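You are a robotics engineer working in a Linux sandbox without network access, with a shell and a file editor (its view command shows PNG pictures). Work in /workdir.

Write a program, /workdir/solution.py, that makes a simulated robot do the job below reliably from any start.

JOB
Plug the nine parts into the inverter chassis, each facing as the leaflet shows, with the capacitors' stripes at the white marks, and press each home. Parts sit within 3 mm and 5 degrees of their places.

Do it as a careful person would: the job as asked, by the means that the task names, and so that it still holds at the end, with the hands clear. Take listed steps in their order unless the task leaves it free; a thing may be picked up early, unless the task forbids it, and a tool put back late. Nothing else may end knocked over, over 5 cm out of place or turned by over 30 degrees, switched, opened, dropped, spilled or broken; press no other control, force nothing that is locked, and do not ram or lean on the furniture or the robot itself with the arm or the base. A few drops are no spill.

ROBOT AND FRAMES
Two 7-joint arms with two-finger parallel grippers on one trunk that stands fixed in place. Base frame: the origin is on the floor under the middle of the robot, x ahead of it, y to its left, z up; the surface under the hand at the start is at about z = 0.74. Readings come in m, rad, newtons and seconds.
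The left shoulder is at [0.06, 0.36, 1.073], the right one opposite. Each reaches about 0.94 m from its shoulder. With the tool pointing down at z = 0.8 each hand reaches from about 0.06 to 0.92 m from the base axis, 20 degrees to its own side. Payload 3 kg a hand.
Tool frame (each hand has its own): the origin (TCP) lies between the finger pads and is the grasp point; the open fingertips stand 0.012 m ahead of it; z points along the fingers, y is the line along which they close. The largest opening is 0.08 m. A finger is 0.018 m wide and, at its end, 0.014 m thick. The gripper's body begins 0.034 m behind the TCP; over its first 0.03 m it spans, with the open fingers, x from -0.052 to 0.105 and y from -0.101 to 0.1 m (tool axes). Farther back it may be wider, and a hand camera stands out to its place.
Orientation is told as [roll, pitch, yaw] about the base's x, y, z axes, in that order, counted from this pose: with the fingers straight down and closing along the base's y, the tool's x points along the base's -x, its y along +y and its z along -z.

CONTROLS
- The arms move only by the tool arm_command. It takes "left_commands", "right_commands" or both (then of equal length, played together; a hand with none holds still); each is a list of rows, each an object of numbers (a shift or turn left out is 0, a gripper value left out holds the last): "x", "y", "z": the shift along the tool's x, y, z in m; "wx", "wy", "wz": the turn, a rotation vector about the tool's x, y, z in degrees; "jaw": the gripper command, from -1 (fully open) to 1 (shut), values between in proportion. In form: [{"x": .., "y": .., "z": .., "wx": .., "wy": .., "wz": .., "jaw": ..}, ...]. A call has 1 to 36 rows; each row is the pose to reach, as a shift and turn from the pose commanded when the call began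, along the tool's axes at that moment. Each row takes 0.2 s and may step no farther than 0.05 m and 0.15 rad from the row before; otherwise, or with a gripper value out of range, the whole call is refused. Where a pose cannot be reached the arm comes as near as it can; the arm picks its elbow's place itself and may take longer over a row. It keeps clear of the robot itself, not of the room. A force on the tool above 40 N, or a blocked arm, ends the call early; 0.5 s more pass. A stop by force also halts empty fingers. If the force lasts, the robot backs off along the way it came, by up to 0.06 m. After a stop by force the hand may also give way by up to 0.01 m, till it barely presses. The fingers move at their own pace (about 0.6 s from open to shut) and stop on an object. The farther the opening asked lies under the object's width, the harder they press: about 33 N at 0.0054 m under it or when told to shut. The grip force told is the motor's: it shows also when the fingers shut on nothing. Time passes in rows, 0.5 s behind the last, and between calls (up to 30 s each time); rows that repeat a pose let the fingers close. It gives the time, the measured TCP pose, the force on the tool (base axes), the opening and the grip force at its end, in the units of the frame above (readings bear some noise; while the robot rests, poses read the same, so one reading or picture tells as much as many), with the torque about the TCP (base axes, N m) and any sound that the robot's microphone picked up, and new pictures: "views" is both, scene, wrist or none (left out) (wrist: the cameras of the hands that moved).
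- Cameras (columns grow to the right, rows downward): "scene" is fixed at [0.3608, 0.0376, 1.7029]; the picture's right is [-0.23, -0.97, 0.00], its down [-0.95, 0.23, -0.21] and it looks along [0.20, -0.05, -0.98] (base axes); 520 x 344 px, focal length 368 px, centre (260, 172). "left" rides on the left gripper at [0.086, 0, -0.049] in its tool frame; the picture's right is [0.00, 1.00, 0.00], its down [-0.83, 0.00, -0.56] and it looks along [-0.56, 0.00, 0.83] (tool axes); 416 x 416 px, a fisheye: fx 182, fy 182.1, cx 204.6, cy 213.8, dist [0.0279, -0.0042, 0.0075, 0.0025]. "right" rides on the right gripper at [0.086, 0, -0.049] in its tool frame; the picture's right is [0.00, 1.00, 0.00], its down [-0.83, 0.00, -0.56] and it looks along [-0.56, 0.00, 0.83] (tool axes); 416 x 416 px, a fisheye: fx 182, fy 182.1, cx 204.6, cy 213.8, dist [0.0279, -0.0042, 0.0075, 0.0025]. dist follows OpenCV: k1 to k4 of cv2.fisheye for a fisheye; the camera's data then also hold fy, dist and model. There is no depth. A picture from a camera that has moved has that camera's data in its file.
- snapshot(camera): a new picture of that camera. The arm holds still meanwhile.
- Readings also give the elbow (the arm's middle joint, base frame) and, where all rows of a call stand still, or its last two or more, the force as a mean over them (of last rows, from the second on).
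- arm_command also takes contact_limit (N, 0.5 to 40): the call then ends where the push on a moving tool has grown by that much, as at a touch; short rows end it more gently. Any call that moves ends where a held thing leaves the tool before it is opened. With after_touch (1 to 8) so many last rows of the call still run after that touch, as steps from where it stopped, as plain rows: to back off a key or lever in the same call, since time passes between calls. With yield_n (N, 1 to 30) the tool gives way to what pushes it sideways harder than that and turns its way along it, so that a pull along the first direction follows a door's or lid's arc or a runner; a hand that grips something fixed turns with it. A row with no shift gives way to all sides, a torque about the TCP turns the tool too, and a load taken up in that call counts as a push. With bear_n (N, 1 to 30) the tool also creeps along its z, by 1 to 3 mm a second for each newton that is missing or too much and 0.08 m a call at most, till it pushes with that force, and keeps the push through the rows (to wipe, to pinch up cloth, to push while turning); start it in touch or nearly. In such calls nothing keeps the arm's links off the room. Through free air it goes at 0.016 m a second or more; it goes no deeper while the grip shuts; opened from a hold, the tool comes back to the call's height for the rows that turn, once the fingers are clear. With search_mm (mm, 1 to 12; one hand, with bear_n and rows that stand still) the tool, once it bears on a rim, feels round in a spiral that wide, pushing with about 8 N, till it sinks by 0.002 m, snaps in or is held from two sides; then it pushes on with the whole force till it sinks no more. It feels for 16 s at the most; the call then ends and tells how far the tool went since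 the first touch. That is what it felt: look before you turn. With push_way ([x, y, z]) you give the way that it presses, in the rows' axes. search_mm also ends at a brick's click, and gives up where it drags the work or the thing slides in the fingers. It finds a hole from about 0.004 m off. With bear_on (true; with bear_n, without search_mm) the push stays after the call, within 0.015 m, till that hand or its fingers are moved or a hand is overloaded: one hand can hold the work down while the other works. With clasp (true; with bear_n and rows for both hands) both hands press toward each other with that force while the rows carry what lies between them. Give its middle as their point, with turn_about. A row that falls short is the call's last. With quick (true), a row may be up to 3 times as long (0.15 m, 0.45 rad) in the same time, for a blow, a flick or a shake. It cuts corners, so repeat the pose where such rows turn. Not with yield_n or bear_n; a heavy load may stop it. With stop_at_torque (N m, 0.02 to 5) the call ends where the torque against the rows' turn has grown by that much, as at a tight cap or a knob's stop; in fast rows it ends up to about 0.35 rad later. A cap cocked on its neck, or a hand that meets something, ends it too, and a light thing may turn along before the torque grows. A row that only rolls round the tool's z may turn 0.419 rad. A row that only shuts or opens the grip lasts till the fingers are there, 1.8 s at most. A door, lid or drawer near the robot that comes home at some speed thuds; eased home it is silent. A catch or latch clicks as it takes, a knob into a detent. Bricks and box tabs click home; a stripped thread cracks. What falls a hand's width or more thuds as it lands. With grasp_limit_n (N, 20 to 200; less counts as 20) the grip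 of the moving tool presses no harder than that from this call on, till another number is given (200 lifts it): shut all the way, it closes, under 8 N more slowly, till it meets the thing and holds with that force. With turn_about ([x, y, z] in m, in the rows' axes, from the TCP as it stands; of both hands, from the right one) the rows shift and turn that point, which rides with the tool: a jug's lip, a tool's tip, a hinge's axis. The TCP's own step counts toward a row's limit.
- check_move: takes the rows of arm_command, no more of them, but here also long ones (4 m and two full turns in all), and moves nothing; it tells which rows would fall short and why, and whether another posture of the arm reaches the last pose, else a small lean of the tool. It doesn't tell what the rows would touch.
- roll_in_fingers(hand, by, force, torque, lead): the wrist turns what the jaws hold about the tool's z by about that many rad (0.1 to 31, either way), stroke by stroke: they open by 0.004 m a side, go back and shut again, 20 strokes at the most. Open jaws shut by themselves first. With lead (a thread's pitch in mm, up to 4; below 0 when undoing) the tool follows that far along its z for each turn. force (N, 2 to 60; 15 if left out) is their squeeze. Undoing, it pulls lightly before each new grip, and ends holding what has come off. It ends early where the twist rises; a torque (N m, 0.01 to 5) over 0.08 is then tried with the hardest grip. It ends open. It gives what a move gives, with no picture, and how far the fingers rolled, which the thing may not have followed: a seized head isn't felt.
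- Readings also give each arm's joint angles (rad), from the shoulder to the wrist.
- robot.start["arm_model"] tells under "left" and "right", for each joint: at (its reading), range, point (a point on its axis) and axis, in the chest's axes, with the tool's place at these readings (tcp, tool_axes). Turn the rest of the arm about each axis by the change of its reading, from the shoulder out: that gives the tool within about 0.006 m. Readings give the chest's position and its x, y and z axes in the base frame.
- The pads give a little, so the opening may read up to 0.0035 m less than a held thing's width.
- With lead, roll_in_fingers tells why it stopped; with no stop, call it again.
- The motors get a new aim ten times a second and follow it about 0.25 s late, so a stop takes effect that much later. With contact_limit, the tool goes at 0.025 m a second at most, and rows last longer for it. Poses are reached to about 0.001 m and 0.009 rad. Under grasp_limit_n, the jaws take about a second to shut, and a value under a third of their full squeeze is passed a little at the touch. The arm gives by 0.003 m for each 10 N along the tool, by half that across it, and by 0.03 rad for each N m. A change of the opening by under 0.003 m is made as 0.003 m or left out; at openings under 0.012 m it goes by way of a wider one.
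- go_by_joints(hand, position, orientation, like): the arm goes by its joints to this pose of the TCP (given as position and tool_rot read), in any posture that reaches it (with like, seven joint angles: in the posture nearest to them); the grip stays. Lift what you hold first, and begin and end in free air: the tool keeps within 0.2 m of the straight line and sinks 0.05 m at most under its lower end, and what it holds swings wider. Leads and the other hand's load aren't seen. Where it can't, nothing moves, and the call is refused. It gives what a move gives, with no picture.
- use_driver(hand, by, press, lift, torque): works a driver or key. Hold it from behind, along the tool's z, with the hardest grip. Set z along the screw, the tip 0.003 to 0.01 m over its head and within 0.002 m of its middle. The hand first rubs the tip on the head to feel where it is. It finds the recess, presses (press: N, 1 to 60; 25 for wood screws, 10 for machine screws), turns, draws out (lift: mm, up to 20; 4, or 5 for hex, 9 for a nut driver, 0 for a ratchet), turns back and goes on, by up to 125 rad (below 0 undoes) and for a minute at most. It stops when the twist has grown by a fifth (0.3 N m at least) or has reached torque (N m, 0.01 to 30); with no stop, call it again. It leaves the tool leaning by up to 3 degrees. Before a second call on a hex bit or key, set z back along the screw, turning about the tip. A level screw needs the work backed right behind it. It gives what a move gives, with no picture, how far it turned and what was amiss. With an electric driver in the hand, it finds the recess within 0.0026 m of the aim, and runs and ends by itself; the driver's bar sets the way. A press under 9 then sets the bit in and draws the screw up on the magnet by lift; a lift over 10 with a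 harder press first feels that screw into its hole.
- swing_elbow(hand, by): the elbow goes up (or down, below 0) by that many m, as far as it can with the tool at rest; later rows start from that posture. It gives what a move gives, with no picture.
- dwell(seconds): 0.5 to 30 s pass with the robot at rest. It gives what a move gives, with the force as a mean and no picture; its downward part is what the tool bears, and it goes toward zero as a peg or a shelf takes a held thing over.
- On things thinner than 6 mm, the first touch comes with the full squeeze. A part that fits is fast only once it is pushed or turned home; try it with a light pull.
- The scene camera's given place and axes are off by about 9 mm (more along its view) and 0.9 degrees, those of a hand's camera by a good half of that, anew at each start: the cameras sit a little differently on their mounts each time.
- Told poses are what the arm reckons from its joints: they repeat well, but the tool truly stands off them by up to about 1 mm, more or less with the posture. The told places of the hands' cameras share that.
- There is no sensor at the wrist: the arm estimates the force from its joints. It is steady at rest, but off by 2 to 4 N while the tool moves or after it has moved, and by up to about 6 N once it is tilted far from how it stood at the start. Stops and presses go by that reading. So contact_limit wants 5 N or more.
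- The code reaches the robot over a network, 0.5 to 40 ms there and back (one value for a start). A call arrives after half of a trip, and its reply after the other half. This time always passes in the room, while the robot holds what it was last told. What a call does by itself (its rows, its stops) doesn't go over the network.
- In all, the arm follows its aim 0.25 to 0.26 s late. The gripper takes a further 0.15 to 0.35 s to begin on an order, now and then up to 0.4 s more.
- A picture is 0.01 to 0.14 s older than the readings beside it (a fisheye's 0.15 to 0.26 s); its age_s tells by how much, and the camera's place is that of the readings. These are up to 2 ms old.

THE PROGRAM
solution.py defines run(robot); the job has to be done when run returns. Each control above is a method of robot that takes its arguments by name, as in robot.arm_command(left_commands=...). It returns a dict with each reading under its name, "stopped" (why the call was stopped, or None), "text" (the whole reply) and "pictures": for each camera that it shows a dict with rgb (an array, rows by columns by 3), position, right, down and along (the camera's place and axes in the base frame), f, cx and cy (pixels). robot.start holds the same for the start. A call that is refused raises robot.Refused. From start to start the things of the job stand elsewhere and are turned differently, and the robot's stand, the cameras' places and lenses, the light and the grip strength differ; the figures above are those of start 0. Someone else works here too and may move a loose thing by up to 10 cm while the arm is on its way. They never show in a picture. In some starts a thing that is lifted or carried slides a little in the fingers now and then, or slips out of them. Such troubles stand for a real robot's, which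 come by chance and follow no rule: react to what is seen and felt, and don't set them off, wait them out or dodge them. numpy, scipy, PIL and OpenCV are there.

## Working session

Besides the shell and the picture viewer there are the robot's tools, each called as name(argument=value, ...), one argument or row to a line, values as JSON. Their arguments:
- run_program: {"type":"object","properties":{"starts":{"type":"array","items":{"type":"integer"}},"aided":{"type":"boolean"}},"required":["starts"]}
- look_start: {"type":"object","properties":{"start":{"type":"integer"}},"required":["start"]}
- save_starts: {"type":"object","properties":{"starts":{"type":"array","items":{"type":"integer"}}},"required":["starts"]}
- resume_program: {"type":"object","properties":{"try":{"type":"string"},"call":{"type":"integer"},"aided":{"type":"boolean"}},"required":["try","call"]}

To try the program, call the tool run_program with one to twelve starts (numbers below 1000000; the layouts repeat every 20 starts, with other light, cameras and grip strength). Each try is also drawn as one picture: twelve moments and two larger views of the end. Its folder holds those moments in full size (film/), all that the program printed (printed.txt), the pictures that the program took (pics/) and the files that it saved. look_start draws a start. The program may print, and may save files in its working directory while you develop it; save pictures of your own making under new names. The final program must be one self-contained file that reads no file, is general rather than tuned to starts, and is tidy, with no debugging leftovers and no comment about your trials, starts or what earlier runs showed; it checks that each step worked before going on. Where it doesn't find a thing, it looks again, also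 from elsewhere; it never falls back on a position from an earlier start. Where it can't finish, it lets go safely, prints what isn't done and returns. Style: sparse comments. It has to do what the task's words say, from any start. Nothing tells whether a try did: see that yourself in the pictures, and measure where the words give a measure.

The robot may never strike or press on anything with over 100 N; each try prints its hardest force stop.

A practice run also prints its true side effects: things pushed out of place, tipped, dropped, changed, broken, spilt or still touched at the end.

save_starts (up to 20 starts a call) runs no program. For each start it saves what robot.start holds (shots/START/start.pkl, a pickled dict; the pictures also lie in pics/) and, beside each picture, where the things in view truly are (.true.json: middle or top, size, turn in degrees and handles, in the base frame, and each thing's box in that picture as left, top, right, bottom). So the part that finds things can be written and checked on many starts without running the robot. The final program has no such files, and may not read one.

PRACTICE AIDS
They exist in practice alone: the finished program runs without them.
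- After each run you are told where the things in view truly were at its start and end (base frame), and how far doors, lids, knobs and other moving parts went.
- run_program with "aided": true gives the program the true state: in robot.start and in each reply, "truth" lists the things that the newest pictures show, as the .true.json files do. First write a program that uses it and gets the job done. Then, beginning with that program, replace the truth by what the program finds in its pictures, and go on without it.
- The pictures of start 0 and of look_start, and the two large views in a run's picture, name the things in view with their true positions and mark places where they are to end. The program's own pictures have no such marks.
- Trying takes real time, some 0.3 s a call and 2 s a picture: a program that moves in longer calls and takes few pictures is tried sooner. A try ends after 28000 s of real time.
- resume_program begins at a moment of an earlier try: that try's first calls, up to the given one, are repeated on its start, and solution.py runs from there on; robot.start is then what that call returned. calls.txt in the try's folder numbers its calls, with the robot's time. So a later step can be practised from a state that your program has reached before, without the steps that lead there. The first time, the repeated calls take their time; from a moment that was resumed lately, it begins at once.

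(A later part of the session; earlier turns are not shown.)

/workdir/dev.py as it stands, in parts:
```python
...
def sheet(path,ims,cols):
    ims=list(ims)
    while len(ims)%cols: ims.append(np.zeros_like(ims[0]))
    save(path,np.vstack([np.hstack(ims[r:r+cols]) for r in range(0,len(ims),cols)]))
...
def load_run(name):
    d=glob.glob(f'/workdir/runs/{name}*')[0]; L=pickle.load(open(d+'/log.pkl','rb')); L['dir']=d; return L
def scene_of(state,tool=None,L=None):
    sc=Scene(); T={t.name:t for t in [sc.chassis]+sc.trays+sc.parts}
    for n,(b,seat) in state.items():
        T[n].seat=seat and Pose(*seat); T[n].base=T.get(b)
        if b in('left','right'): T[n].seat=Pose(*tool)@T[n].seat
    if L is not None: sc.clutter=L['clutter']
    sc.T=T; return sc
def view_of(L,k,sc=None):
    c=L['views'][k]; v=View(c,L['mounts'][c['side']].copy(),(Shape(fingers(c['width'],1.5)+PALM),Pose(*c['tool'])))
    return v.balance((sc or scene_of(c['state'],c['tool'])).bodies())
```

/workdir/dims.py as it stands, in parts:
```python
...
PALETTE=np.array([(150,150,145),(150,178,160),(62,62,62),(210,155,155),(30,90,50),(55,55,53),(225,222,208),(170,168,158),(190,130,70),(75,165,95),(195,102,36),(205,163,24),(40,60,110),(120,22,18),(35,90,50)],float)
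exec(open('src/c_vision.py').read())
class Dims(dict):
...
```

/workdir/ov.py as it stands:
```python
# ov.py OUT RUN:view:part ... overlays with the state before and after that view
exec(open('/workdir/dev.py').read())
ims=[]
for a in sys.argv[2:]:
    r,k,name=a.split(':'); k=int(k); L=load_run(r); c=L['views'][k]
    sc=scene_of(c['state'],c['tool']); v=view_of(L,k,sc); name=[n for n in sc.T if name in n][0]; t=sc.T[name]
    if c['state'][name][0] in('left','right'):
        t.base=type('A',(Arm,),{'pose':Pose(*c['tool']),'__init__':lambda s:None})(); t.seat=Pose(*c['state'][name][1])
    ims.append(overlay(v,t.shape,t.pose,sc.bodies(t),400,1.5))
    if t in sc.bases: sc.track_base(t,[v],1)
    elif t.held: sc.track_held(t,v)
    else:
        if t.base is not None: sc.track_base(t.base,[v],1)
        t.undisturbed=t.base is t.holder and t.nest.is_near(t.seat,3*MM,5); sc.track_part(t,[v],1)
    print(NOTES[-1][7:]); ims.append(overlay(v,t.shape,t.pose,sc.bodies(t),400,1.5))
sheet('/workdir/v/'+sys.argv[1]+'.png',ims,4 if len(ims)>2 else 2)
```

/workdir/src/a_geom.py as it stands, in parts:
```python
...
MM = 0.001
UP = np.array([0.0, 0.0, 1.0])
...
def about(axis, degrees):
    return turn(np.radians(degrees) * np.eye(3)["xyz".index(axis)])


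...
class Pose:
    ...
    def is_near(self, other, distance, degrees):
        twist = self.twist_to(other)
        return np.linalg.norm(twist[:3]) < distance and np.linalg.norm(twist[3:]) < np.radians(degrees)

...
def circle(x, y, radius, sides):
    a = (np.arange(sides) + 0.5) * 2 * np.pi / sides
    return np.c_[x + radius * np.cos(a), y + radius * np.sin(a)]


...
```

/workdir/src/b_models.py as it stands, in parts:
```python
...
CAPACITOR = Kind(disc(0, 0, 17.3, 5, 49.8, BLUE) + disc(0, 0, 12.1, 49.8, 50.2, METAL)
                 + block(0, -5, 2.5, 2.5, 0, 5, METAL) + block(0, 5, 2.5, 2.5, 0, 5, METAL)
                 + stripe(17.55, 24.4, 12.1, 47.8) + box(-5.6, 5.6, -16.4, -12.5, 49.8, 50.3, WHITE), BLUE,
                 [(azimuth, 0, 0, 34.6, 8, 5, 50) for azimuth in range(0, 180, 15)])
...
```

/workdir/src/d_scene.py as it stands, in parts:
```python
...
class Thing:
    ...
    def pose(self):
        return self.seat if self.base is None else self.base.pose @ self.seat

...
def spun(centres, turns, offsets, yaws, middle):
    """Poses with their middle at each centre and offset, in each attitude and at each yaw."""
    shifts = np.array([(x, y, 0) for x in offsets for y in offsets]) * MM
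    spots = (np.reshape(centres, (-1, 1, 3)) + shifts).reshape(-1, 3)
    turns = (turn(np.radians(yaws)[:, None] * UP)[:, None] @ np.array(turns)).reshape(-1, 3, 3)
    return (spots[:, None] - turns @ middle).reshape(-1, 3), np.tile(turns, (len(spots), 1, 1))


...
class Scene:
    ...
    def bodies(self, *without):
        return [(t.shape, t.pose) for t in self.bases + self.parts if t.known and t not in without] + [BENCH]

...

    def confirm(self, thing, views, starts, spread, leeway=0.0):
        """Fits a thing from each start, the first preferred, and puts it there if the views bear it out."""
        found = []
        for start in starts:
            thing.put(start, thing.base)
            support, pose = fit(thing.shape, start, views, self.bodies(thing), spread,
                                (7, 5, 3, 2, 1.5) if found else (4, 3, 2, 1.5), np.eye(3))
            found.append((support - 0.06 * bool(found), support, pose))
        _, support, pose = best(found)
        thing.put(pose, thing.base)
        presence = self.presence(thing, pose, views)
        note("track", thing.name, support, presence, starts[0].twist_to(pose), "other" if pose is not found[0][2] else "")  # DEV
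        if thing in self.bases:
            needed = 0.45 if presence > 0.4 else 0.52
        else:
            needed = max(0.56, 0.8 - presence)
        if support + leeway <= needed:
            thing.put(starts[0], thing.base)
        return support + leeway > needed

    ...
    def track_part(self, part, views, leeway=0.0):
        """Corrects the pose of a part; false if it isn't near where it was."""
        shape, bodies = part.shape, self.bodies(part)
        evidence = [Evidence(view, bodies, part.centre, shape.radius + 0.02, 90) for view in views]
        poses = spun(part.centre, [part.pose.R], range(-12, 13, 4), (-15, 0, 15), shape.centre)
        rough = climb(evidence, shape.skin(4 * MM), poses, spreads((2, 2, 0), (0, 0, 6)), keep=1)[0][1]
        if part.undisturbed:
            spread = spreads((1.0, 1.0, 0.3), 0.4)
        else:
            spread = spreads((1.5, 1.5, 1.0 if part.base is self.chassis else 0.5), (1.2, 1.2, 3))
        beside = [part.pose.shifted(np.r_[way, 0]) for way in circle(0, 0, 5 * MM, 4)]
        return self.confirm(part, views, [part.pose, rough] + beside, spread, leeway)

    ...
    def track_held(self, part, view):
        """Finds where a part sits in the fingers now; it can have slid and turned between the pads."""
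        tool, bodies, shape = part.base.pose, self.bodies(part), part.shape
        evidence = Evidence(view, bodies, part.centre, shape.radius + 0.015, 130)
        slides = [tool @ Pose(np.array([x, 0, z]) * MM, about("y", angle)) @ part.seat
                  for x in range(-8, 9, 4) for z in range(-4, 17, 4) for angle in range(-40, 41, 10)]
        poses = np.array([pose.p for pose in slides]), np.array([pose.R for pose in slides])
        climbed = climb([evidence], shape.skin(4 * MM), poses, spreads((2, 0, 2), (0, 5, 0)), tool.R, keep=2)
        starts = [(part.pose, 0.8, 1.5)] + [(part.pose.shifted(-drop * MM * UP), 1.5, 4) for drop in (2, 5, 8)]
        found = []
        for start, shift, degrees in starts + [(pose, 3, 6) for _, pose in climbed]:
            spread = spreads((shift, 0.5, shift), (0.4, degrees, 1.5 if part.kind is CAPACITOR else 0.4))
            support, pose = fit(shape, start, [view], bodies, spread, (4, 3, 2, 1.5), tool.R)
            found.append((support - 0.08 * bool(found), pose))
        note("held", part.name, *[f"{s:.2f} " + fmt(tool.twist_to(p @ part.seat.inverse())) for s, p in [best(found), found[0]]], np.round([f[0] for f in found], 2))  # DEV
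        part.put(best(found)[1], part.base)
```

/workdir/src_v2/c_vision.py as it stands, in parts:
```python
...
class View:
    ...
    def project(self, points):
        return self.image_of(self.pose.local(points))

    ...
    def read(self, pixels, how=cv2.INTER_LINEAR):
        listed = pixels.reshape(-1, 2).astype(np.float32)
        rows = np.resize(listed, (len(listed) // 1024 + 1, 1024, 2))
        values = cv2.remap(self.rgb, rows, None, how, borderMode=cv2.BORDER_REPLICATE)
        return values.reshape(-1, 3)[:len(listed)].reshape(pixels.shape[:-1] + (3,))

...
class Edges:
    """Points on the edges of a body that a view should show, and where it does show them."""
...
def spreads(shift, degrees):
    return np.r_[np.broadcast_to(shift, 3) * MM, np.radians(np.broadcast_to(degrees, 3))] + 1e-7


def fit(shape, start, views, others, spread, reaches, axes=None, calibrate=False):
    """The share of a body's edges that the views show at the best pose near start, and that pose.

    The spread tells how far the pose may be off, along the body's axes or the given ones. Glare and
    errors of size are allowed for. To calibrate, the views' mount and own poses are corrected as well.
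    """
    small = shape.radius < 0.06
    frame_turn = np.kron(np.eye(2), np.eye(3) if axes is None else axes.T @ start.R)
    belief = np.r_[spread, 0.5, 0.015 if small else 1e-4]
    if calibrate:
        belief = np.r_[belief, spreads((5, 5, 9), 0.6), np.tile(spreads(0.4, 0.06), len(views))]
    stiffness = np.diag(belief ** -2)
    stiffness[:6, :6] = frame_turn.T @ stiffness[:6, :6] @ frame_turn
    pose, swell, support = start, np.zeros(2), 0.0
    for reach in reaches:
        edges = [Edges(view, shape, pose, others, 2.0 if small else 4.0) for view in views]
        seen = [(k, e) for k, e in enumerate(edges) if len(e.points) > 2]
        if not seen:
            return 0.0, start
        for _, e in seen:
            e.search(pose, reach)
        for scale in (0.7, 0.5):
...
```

View /workdir/v/a.png

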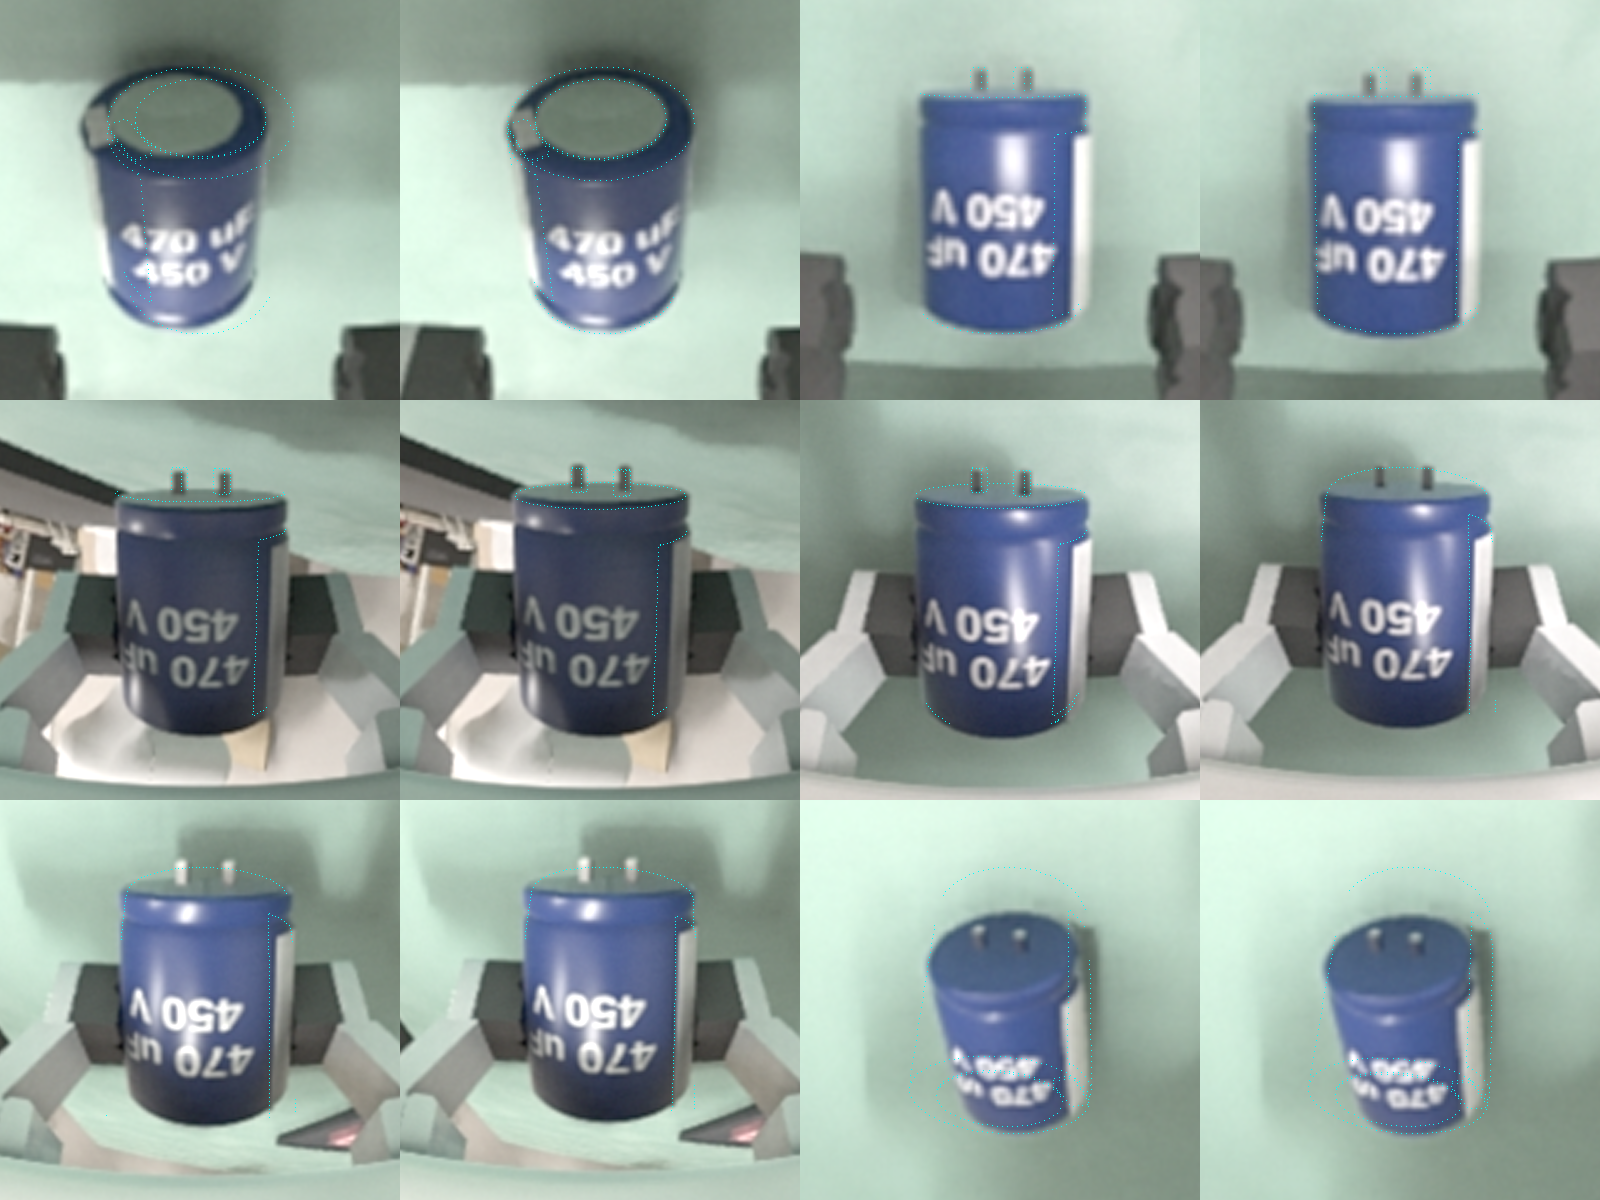

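```bash
cd /workdir && grep -n "v5[0-7] " runs/016_start71/notes.txt | grep -v match | cut -c1-200; OMP_NUM_THREADS=1 python3 - <<'E'
exec(open('/workdir/dev.py').read())
L=load_run('016_start71'); ims=[]
for k in (51,52,54,55,57):
    c=L['views'][k]; st=L['views'][k+1]['state']; sc=scene_of(c['state'],c['tool']); v=view_of(L,k,sc); t=sc.chassis; t.seat=Pose(*st['chassis'][1])
    print(k,t.pose.p,t.pose.yaw)
    e=Edges(v,t.shape,t.pose,sc.bodies(t),1.5); px=v.project(t.pose(e.points))
    im=cv2.resize(np.array(c['rgb']),None,fx=2,fy=2,interpolation=cv2.INTER_CUBIC)
    for p in px*2+.5: cv2.circle(im,(int(round(p[0])),int(round(p[1]))),0,(255,0,255),-1)
    ims.append(im[:640,16:816])
sheet('v/a.png',ims[1:],2)
E
```

```text
105:  61.4 v50 track module tray 0.70 1.00 [0.2 0.4 0.7 | -0.04 -0.05 -0.13] 
106:  61.6 v50 track orange terminal block 0.86 0.95 [0.1 -0.1 -0.1 | 0.64 -0.04 -0.28] 
107:  61.6 v50 grip 15.40 [0.4 0.6 0.2 | 0.00 0.22 -0.08] [-0.6, -0.2, -0.8]
108:  61.9 v51 track chassis 0.82 0.67 [-0.4 1.9 -0.2 | -0.04 -0.02 -0.20] 
109:  62.2 v51 held orange terminal block 0.83 [0.1 0.1 0.0 | 0.02 -0.34 0.09] 0.83 [0.1 0.1 0.0 | 0.02 -0.34 0.09] [0.83, 0.76, 0.51, 0.31, 0.4, 0.46]
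110:  62.2 v51 press 30 372.40 snap [0.1, 1.4, 1.0] stopped in row 6 (right hand): it sank and bears again, or is held from two sides; the commanded pose is now the measured one
111:  62.2 v51 plug orange terminal block True [-0.2 2.8 0.6 | -0.46 0.11 -0.12]
112:  62.5 v52 track chassis 0.76 0.57 [1.0 1.6 -0.2 | -0.02 -0.10 0.78] 
113:  62.7 v52 track orange terminal block 0.86 0.95 [-0.4 0.1 -0.0 | -0.01 -0.32 -0.98] 
114:  64.4 v52 plan control module left 5.36 [0.0, -0.003, 0.0208] 0.70 19.98 56.00 66.00 chassis [0.6606, 0.1548, 0.7812] 0.10
115:  64.4 v52 check 11 every row is in reach
116:  64.6 v53 track module tray 0.72 1.00 [-2.1 1.4 0.9 | 0.03 -0.02 -0.10] 
117:  64.9 v53 track control module 0.70 0.95 [-0.1 -0.9 -0.4 | 0.94 -0.38 -0.26] 
118:  64.9 v53 grip 54.90 [-0.2 0.2 0.3 | -0.36 0.19 -0.08] [2.6, 0.9, -0.2]
119:  65.2 v54 track chassis 0.61 0.06 [-1.0 -2.8 0.2 | -0.25 -0.02 0.34] 
120:  65.5 v54 held control module 0.77 [0.0 0.6 0.4 | 0.08 0.14 0.17] 0.77 [0.0 0.6 0.4 | 0.08 0.14 0.17] [0.77, 0.68, 0.46, 0.27, 0.32, 0.7]
121:  65.5 v54 press 30 406.30 snap [1.7, -0.2, 1.5] stopped in row 6 (left hand): it sank and bears again, or is held from two sides; the commanded pose is now the measured one
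122:  65.5 v54 plug control module True [0.4 -0.6 -0.4 | 1.22 0.33 0.18]
123:  65.8 v55 track chassis 0.58 0.04 [0.5 -0.8 0.3 | 0.02 -0.09 0.43] 
124:  66.0 v55 track control module 0.81 0.68 [-0.2 0.6 0.1 | 0.53 0.22 0.31] 
125:  67.0 v55 plan first driver card right 3.38 [-0.0015, -0.0006, 0.04] 9.98 9.91 10.90 20.90 chassis [0.6379, 0.1135, 0.7817] 0.10
126:  67.0 v55 check 11 every row is in reach
127:  67.2 v56 track module tray 0.84 1.00 [2.5 -1.1 0.7 | 0.05 -0.17 0.07] 
128:  67.4 v56 track first driver card 0.70 0.63 [0.1 0.0 -0.0 | -0.07 0.05 0.08] 
129:  67.4 v56 grip 10.40 [-0.4 -0.0 0.0 | 0.03 0.09 0.07] [0.3, 0.3, 0.1]
130:  67.7 v57 track chassis 0.84 0.93 [0.7 3.8 0.2 | -0.02 -0.14 -0.62] other
131:  67.8 v57 held first driver card 0.80 [0.3 -0.2 -0.2 | -0.03 -0.26 -0.02] 0.80 [0.3 -0.2 -0.2 | -0.03 -0.26 -0.02] [0.8, 0.72, 0.48, 0.42, 0.7, 0.41]
132:  67.9 v57 press 30 437.40 snap [-0.7, -0.2, 1.3] stopped in row 6 (right hand): it sank and bears again, or is held from two sides; the commanded pose is now the measured one
133:  67.9 v57 plug first driver card True [0.0 -0.5 0.3 | -0.28 0.23 0.05]
51 [0.64562406 0.10820573 0.78046618] 169.6932877750092
52 [0.64439882 0.10678229 0.78048225] 170.470781959443
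54 [0.6459007  0.109412   0.78087028] 170.80929388454274
55 [0.64549099 0.11031697 0.78102215] 171.24154437544715
57 [0.64423464 0.10662649 0.78089457] 170.62627392170887
```

View /workdir/v/a.png

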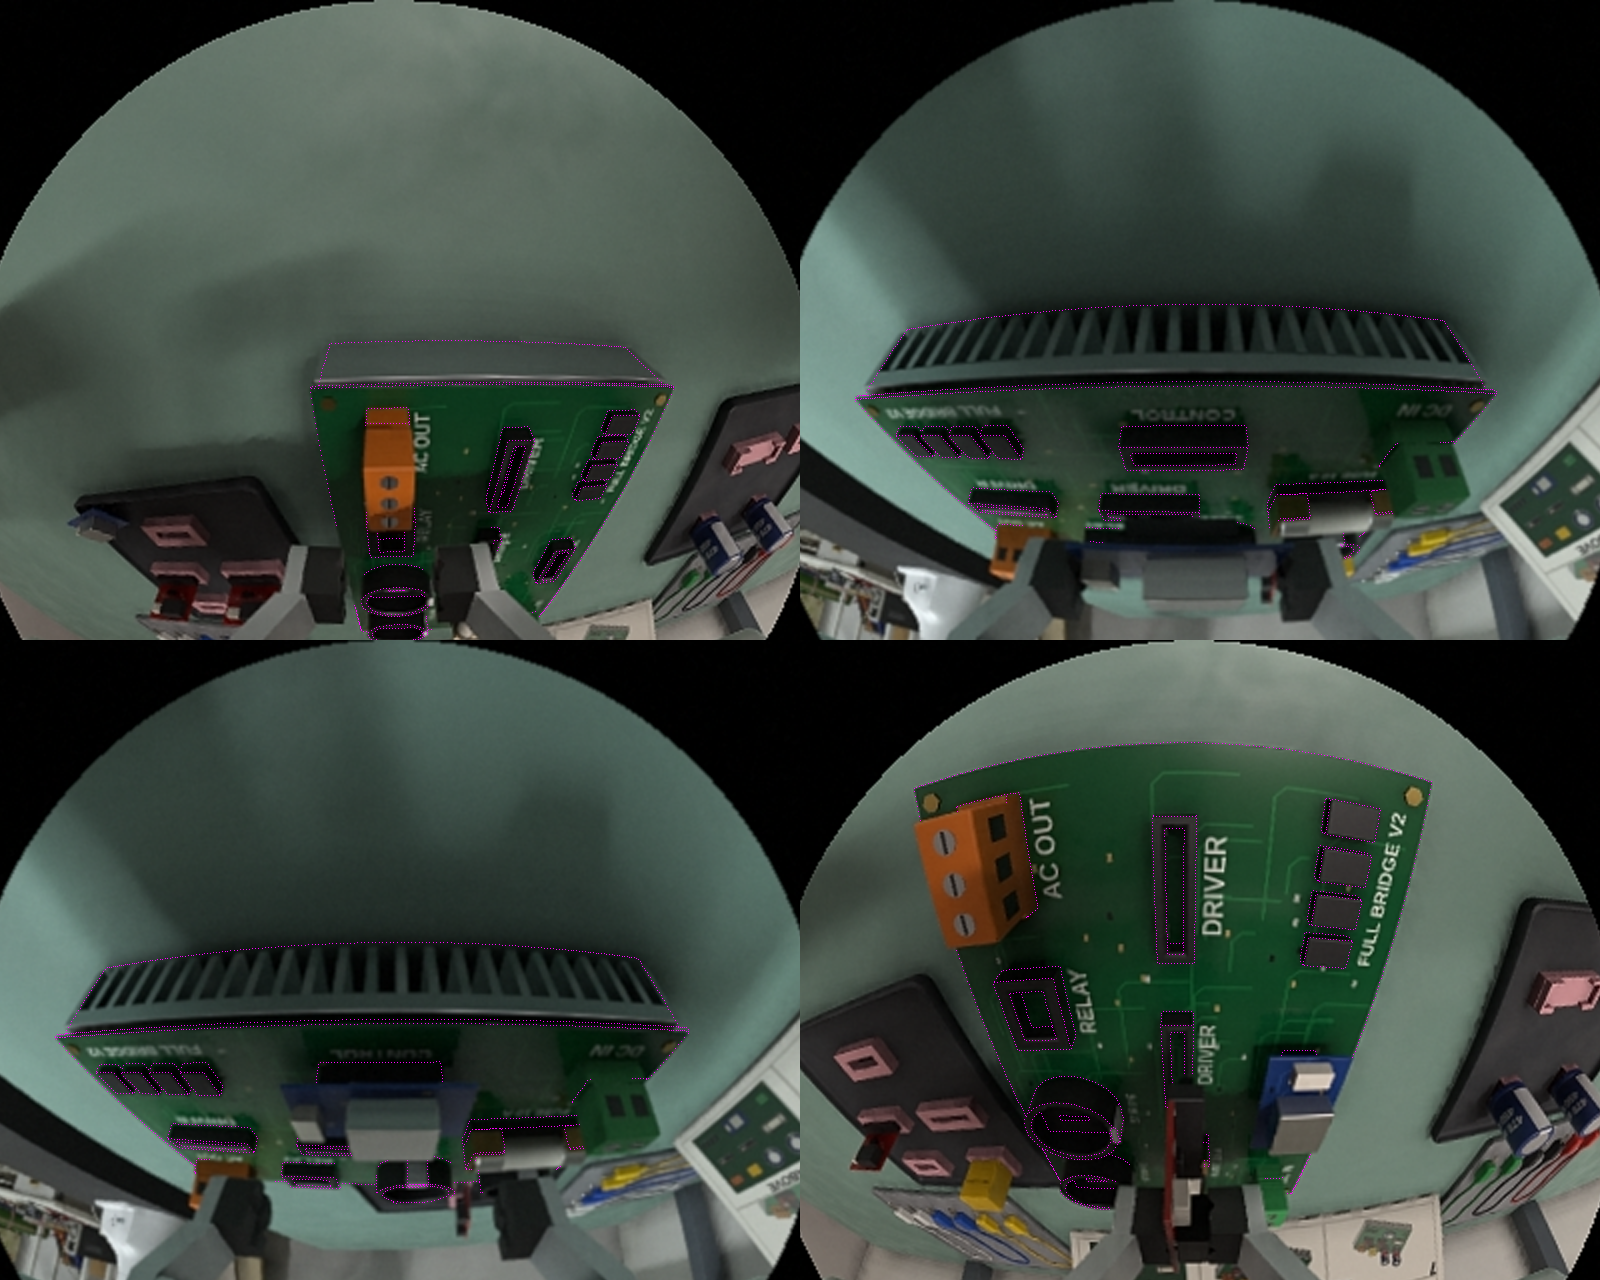

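```bash
cd /workdir && python3 - <<'E'
p='src/c_vision.py'; s=open(p).read()
s=s.replace('''def fit(shape, start, views, others, spread, reaches, axes=None, calibrate=False):
    """The share of a body's edges that the views show at the best pose near start, and that pose.

    The spread tells how far the pose may be off, along the body's axes or the given ones. Glare and
    errors of size are allowed for. To calibrate, the views' mount and own poses are corrected as well.
    """
''','''def fit(shape, start, views, others, spread, reaches, axes=None, roll=0.0, calibrate=False):
    """The share of a body's edges that the views show at the best pose near start, and that pose.

    The spread tells how far the pose may be off, along the body's axes or the given ones, and roll how
    many degrees more about its own z. Glare and errors of size are allowed for. To calibrate, the views'
    mount and own poses are corrected as well.
    """
''')
s=s.replace('''    stiffness[:6, :6] = frame_turn.T @ stiffness[:6, :6] @ frame_turn
''','''    stiffness[:6, :6] = np.linalg.inv(frame_turn.T * spread ** 2 @ frame_turn + np.diag(spreads(0, UP * roll) ** 2))
''')
open(p,'w').write(s)

p='src/d_scene.py'; s=open(p).read()
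s=s.replace('''    def confirm(self, thing, views, starts, spread, leeway=0.0):''','''    def confirm(self, thing, views, starts, spread, leeway=0.0, roll=0.0):''')
s=s.replace('''(4, 3, 2, 1.5), np.eye(3))''','''(4, 3, 2, 1.5), np.eye(3), roll)''')
s=s.replace('''        poses = spun(part.centre, [part.pose.R], range(-12, 13, 4), (-15, 0, 15), shape.centre)
''','''        roll = 15 if part.kind is CAPACITOR and part.pose.tilt > 45 else 0
        turns = [part.pose.R @ about("z", k * roll) for k in (range(-3, 4) if roll else [0])]
        poses = spun(part.centre, turns, range(-12, 13, 4), (-15, 0, 15), shape.centre)
''')
s=s.replace('''[part.pose, rough] + beside, spread, leeway)''','''[part.pose, rough] + beside, spread, leeway, roll)''')
s=s.replace('''            spread = spreads((shift, 0.5, shift), (0.4, degrees, 1.5 if part.kind is CAPACITOR else 0.4))
            support, pose = fit(shape, start, [view], bodies, spread, (4, 3, 2, 1.5), tool.R)
            found.append((support - 0.08 * bool(found), pose))
''','''            support, pose = fit(shape, start, [view], bodies, spreads((shift, 0.5, shift), (0.4, degrees, 0.4)),
                                (4, 3, 2, 1.5), tool.R, 1.5 if part.kind is CAPACITOR else 0)
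            found.append((support - 0.08 * bool(found) - 0.12 * (not pose.is_near(part.pose, 14 * MM, 10)), pose))
''')
open(p,'w').write(s)
E
./build.sh dev
OMP_NUM_THREADS=1 python3 ov.py a 016_start77:65:first\ cap 016_start77:66:first\ cap 016_start77:67:first\ cap 016_start77:68:first\ cap 016_start77:63:first\ cap 016_start79:74:first\ cap
```

```text
1792 solution.py
v-1 track first capacitor 0.82 0.42 [-2.8 -3.9 0.3 | 0.25 0.46 -15.65] other
v-1 track first capacitor 0.81 0.99 [-0.4 -0.5 0.6 | -0.31 -1.35 -16.52] 
v-1 held first capacitor 0.32 [-3.0 0.1 1.2 | 0.09 2.50 -0.00] 0.31 [0.3 0.4 -1.6 | 1.50 -1.14 1.03] [0.31, 0.08, 0.26, 0.22, 0.32, 0.01]
v-1 held first capacitor 0.30 [-0.2 0.2 -0.8 | 0.00 -0.30 -0.18] 0.30 [-0.2 0.2 -0.8 | 0.00 -0.30 -0.18] [0.3, 0.22, 0.16, 0.07, 0.05, 0.06]
v-1 track first capacitor 0.84 0.78 [0.7 1.2 -0.1 | 0.40 -0.71 -1.70] 
v-1 track first capacitor 0.78 0.21 [0.2 0.3 0.8 | 0.25 -1.12 -2.11] 
```

View /workdir/v/a.png

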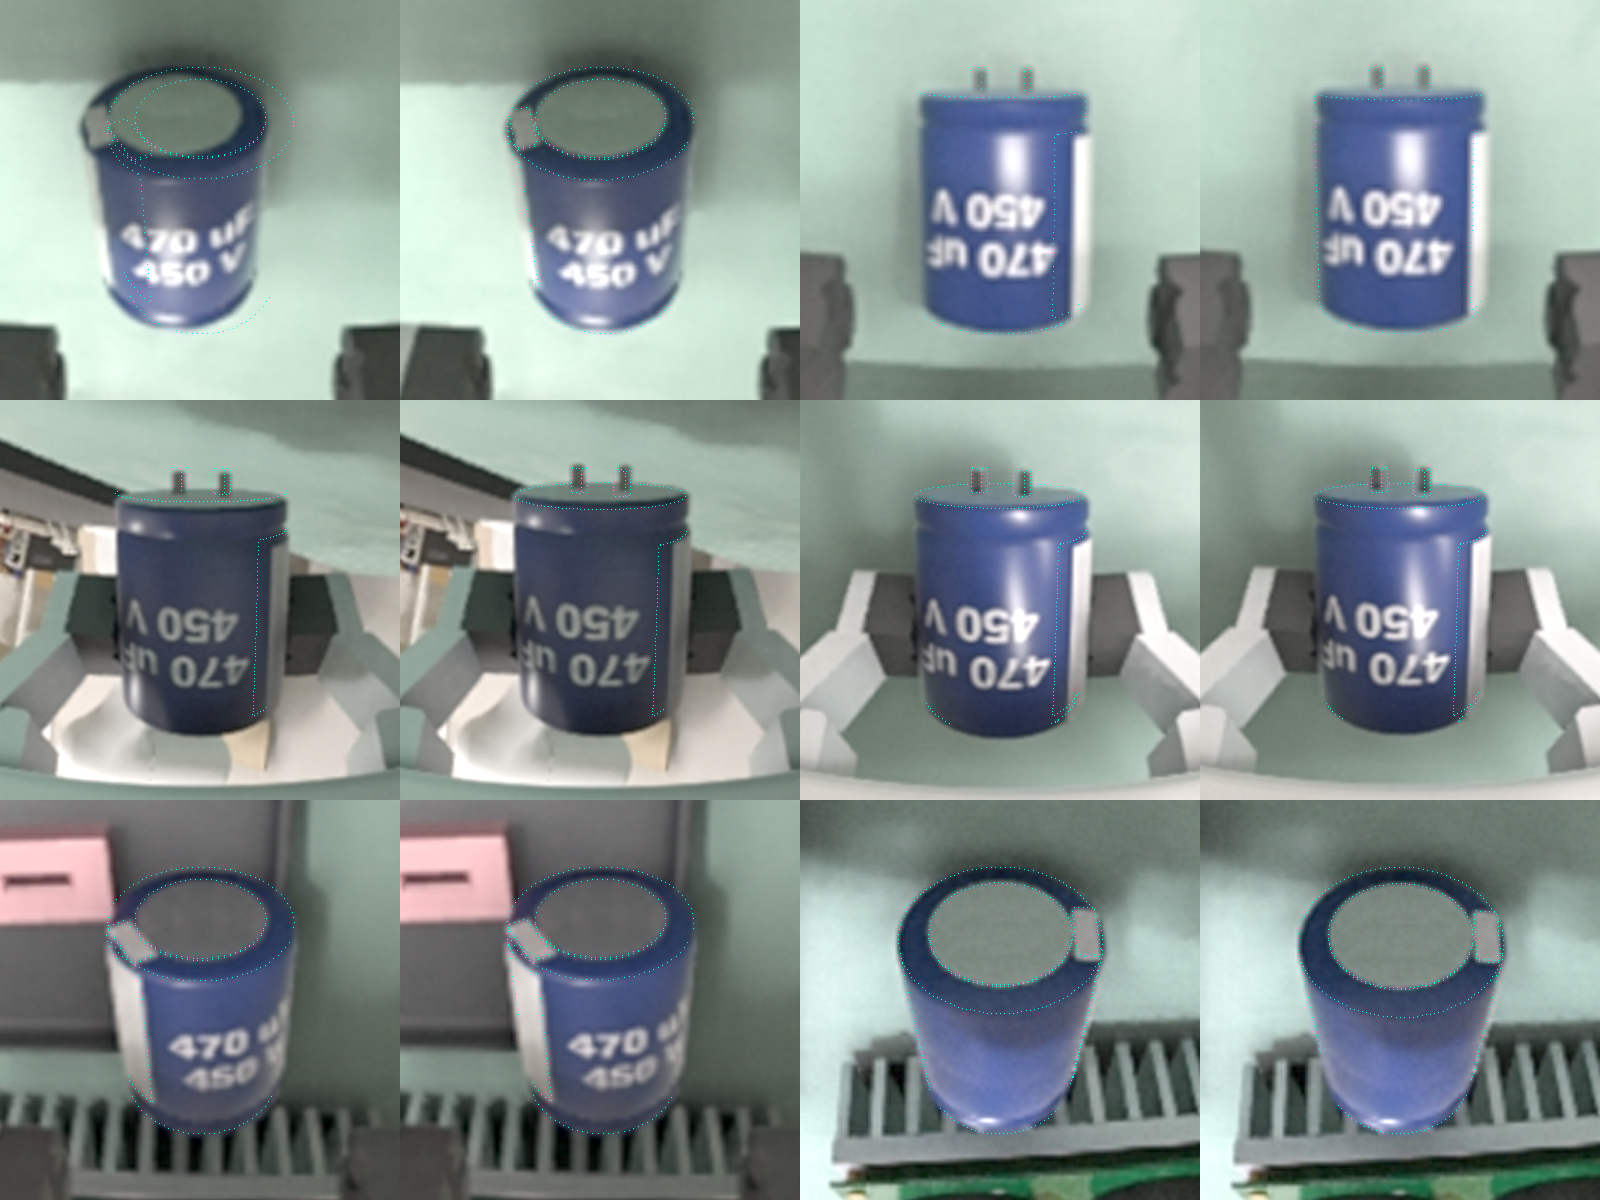

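run_program(
  starts=[60,61,62,63,65,66,67,68,69,70,72,74],
)

```text
start 60: the program ran to its end; ended at 582 s after 250 calls; force stops 0; side effects: none; picture: runs/017_start60/film.png
truly, at the start (base frame, m): inverter chassis middle [0.563, 0.045, 0.768], turned -107.0 degrees; link capacitor middle [0.64, 0.318, 0.772], turned -90.0 degrees; link capacitor middle [0.64, 0.242, 0.772], turned -90.0 degrees; green terminal block middle [0.503, 0.331, 0.759], turned -179.0 degrees; cartridge fuse middle [0.544, 0.25, 0.76], turned -90.0 degrees; yellow relay middle [0.654, -0.167, 0.767], turned -94.0 degrees; orange terminal block middle [0.648, -0.247, 0.761], turned -94.0 degrees; driver card middle [0.593, -0.162, 0.77], turned -94.0 degrees; driver card middle [0.587, -0.242, 0.77], turned -94.0 degrees; control module middle [0.536, -0.245, 0.757], turned 132.0 degrees; capacitor tray middle [0.59, 0.28, 0.749], turned -90.0 degrees; module tray middle [0.591, -0.202, 0.747], turned -94.0 degrees; green banana plug middle [0.772, 0.296, 0.751], turned -90.0 degrees; green banana plug middle [0.772, 0.336, 0.751], turned -90.0 degrees; black banana plug middle [0.772, 0.372, 0.751], turned -90.0 degrees; black banana plug middle [0.772, 0.412, 0.751], turned -90.0 degrees
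truly, at the end (base frame, m): inverter chassis middle [0.563, 0.045, 0.768], turned -107.0 degrees; link capacitor middle [0.614, 0.054, 0.806], turned -108.0 degrees; link capacitor middle [0.631, 0.11, 0.806], turned -108.0 degrees; green terminal block middle [0.539, 0.144, 0.795], turned -107.0 degrees; cartridge fuse middle [0.578, 0.115, 0.792], turned -107.0 degrees; yellow relay middle [0.599, -0.001, 0.802], turned -107.0 degrees; orange terminal block middle [0.583, -0.053, 0.795], turned -107.0 degrees; driver card middle [0.559, 0.038, 0.805], turned -107.0 degrees; driver card middle [0.539, -0.025, 0.805], turned -107.0 degrees; control module middle [0.517, 0.067, 0.793], turned -107.0 degrees; capacitor tray middle [0.59, 0.28, 0.749], turned -90.0 degrees; grey t-shirt middle [0.709, 0.66, 0.769], its own corners (two of the hem, then the upper outer ends) [[0.613, 0.786, 0.745], [0.607, 0.582, 0.742], [0.684, 0.743, 0.759], [0.788, 0.711, 0.769]], the middle of its top edge [0.805, 0.736, 0.742], 21% lying open
orange terminal block: sabotage
control module: sabotage
first driver card: sabotage
All nine parts are home.

start 61: the program ran to its end; ended at 1088 s after 467 calls; force stops 0; side effects: none; picture: runs/017_start61/film.png
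truly, at the start (base frame, m): inverter chassis middle [0.615, 0.153, 0.768], turned 23.0 degrees; link capacitor middle [0.69, 0.418, 0.772], turned -90.0 degrees; link capacitor middle [0.69, 0.342, 0.772], turned -90.0 degrees; green terminal block middle [0.498, 0.314, 0.751], turned 37.0 degrees; cartridge fuse middle [0.594, 0.35, 0.76], turned -90.0 degrees; yellow relay middle [0.682, -0.043, 0.767], turned -92.0 degrees; orange terminal block middle [0.679, -0.123, 0.761], turned -92.0 degrees; driver card middle [0.622, -0.041, 0.77], turned -92.0 degrees; driver card middle [0.619, -0.121, 0.77], turned -92.0 degrees; control module middle [0.557, -0.031, 0.756], turned -124.0 degrees; module tray middle [0.621, -0.081, 0.747], turned -92.0 degrees; capacitor tray middle [0.64, 0.38, 0.749], turned -90.0 degrees; yellow banana plug middle [0.822, -0.116, 0.751], turned -90.0 degrees; yellow banana plug middle [0.822, -0.156, 0.751], turned -90.0 degrees
truly, at the end (base frame, m): inverter chassis middle [0.614, 0.153, 0.768], turned 22.0 degrees; link capacitor middle [0.574, 0.186, 0.806], turned 22.0 degrees; link capacitor middle [0.521, 0.164, 0.806], turned 21.0 degrees; green terminal block middle [0.552, 0.071, 0.795], turned 22.0 degrees; cartridge fuse middle [0.549, 0.12, 0.792], turned 22.0 degrees; yellow relay middle [0.658, 0.151, 0.802], turned -13.0 degrees; orange terminal block middle [0.677, 0.23, 0.795], turned 22.0 degrees; driver card middle [0.622, 0.154, 0.805], turned 23.0 degrees; driver card middle [0.684, 0.179, 0.805], turned 22.0 degrees; control module middle [0.625, 0.104, 0.794], turned 22.0 degrees; capacitor tray middle [0.64, 0.38, 0.749], turned -90.0 degrees
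control module: sabotage
relay: sabotage
relay: there is no way to take it and bring it on
relay: there is no way to take it and bring it on
relay: there is no way to take it and bring it on
relay: there is no way to take it and bring it on
relay: there is no way to take it and bring it on
relay: there is no way to take it and bring it on
first capacitor: sabotage
relay: there is no way to take it and bring it on
relay: there is no way to take it and bring it on
relay: there is no way to take it and bring it on
relay: there is no way to take it and bring it on
relay: there is no way to take it and bring it on
relay: there is no way to take it and bring it on
relay: there is no way to take it and bring it on
relay: there is no way to take it and bring it on
relay: there is no way to take it and bring it on
relay: there is no way to take it and bring it on
relay: there is no way to take it and bring it on
relay: there is no way to take it and bring it on
relay: there is no way to take it and bring it on
relay: there is no way to take it and bring it on
Not done: relay

start 62: the program ran to its end; ended at 594 s after 259 calls; force stops 0; side effects: none; picture: runs/017_start62/film.png
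truly, at the start (base frame, m): inverter chassis middle [0.65, -0.007, 0.768], turned -98.0 degrees; link capacitor middle [0.69, 0.268, 0.772], turned -90.0 degrees; link capacitor middle [0.69, 0.192, 0.772], turned -90.0 degrees; green terminal block middle [0.63, 0.356, 0.748], turned 19.0 degrees; cartridge fuse middle [0.594, 0.2, 0.76], turned -90.0 degrees; yellow relay middle [0.7, -0.21, 0.767], turned -90.0 degrees; orange terminal block middle [0.7, -0.29, 0.761], turned -90.0 degrees; driver card middle [0.639, -0.21, 0.77], turned -90.0 degrees; driver card middle [0.639, -0.29, 0.77], turned -90.0 degrees; control module middle [0.554, -0.297, 0.757], turned 95.0 degrees; module tray middle [0.64, -0.25, 0.747], turned -90.0 degrees; capacitor tray middle [0.64, 0.23, 0.749], turned -90.0 degrees; yellow banana plug middle [0.822, -0.306, 0.751], turned -90.0 degrees; blue banana plug middle [0.822, -0.342, 0.751], turned -90.0 degrees; yellow banana plug middle [0.822, -0.266, 0.751], turned -90.0 degrees; blue banana plug middle [0.822, -0.382, 0.751], turned -90.0 degrees
truly, at the end (base frame, m): inverter chassis middle [0.649, -0.008, 0.768], turned -99.0 degrees; link capacitor middle [0.698, 0.009, 0.806], turned -99.0 degrees; link capacitor middle [0.707, 0.067, 0.806], turned -99.0 degrees; green terminal block middle [0.611, 0.087, 0.795], turned -99.0 degrees; cartridge fuse middle [0.654, 0.064, 0.792], turned -99.0 degrees; yellow relay middle [0.692, -0.048, 0.802], turned -99.0 degrees; orange terminal block middle [0.684, -0.102, 0.795], turned -98.0 degrees; driver card middle [0.646, -0.016, 0.805], turned -99.0 degrees; driver card middle [0.636, -0.08, 0.805], turned -99.0 degrees; control module middle [0.601, 0.008, 0.793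], turned -98.0 degrees
green terminal block: sabotage
control module: sabotage
first capacitor: sabotage
All nine parts are home.

start 63: the program ran to its end; ended at 1354 s after 1086 calls; force stops 0; side effects: none; picture: runs/017_start63/film.png
truly, at the start (base frame, m): inverter chassis middle [0.557, -0.04, 0.768], turned 7.0 degrees; link capacitor middle [0.694, 0.263, 0.772], turned -93.0 degrees; link capacitor middle [0.69, 0.187, 0.772], turned -93.0 degrees; green terminal block middle [0.565, 0.24, 0.753], turned 137.0 degrees; cartridge fuse middle [0.594, 0.2, 0.76], turned -93.0 degrees; yellow relay middle [0.7, -0.21, 0.767], turned -90.0 degrees; orange terminal block middle [0.7, -0.29, 0.761], turned -90.0 degrees; driver card middle [0.639, -0.21, 0.77], turned -90.0 degrees; driver card middle [0.639, -0.29, 0.77], turned -90.0 degrees; control module middle [0.512, -0.235, 0.751], turned 96.0 degrees; module tray middle [0.64, -0.25, 0.747], turned -90.0 degrees; capacitor tray middle [0.642, 0.228, 0.749], turned -93.0 degrees; yellow banana plug middle [0.822, -0.266, 0.751], turned -90.0 degrees; yellow banana plug middle [0.822, -0.306, 0.751], turned -90.0 degrees; blue banana plug middle [0.822, -0.342, 0.751], turned -90.0 degrees; blue banana plug middle [0.822, -0.382, 0.751], turned -90.0 degrees
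truly, at the end (base frame, m): inverter chassis middle [0.556, -0.041, 0.768], turned 7.0 degrees; link capacitor middle [0.527, 0.002, 0.806], turned 8.0 degrees; link capacitor middle [0.469, -0.006, 0.806], turned 6.0 degrees; green terminal block middle [0.476, -0.103, 0.795], turned 7.0 degrees; cartridge fuse middle [0.486, -0.055, 0.792], turned 7.0 degrees; yellow relay middle [0.728, -0.201, 0.764], turned -92.0 degrees; orange terminal block middle [0.638, 0.018, 0.795], turned 7.0 degrees; driver card middle [0.565, -0.042, 0.805], turned 7.0 degrees; driver card middle [0.635, -0.06, 0.792], turned -13.0 degrees; control module middle [0.555, -0.091, 0.793], turned 7.0 degrees; module tray middle [0.639, -0.25, 0.747], turned -90.0 degrees
orange terminal block: sabotage
second driver card: sabotage
second driver card: there is no way to take it and bring it on
second driver card: there is no way to take it and bring it on
second driver card: there is no way to take it and bring it on
second driver card: there is no way to take it and bring it on
second driver card: there is no way to take it and bring it on
second driver card: there is no way to take it and bring it on
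relay: sabotage
relay: there is no way to take it and bring it on
relay: there is no way to take it and bring it on
relay: there is no way to take it and bring it on
relay: there is no way to take it and bring it on
relay: there is no way to take it and bring it on
relay: there is no way to take it and bring it on
second driver card: there is no way to take it and bring it on
second driver card: there is no way to take it and bring it on
second driver card: there is no way to take it and bring it on
second driver card: there is no way to take it and bring it on
second driver card: there is no way to take it and bring it on
second driver card: there is no way to take it and bring it on
second driver card: there is no way to take it and bring it on
relay: there is no way to take it and bring it on
relay: there is no way to take it and bring it on
relay: there is no way to take it and bring it on
relay: there is no way to take it and bring it on
relay: there is no way to take it and bring it on
relay: there is no way to take it and bring it on
relay: there is no way to take it and bring it on
second driver card: there is no way to take it and bring it on
second driver card: there is no way to take it and bring it on
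second driver card: there is no way to take it and bring it on
second driver card: there is no way to take it and bring it on
second driver card: there is no way to take it and bring it on
second driver card: there is no way to take it and bring it on
second driver card: there is no way to take it and bring it on
relay: there is no way to take it and bring it on
relay: there is no way to take it and bring it on
relay: there is no way to take it and bring it on
relay: there is no way to take it and bring it on
relay: there is no way to take it and bring it on
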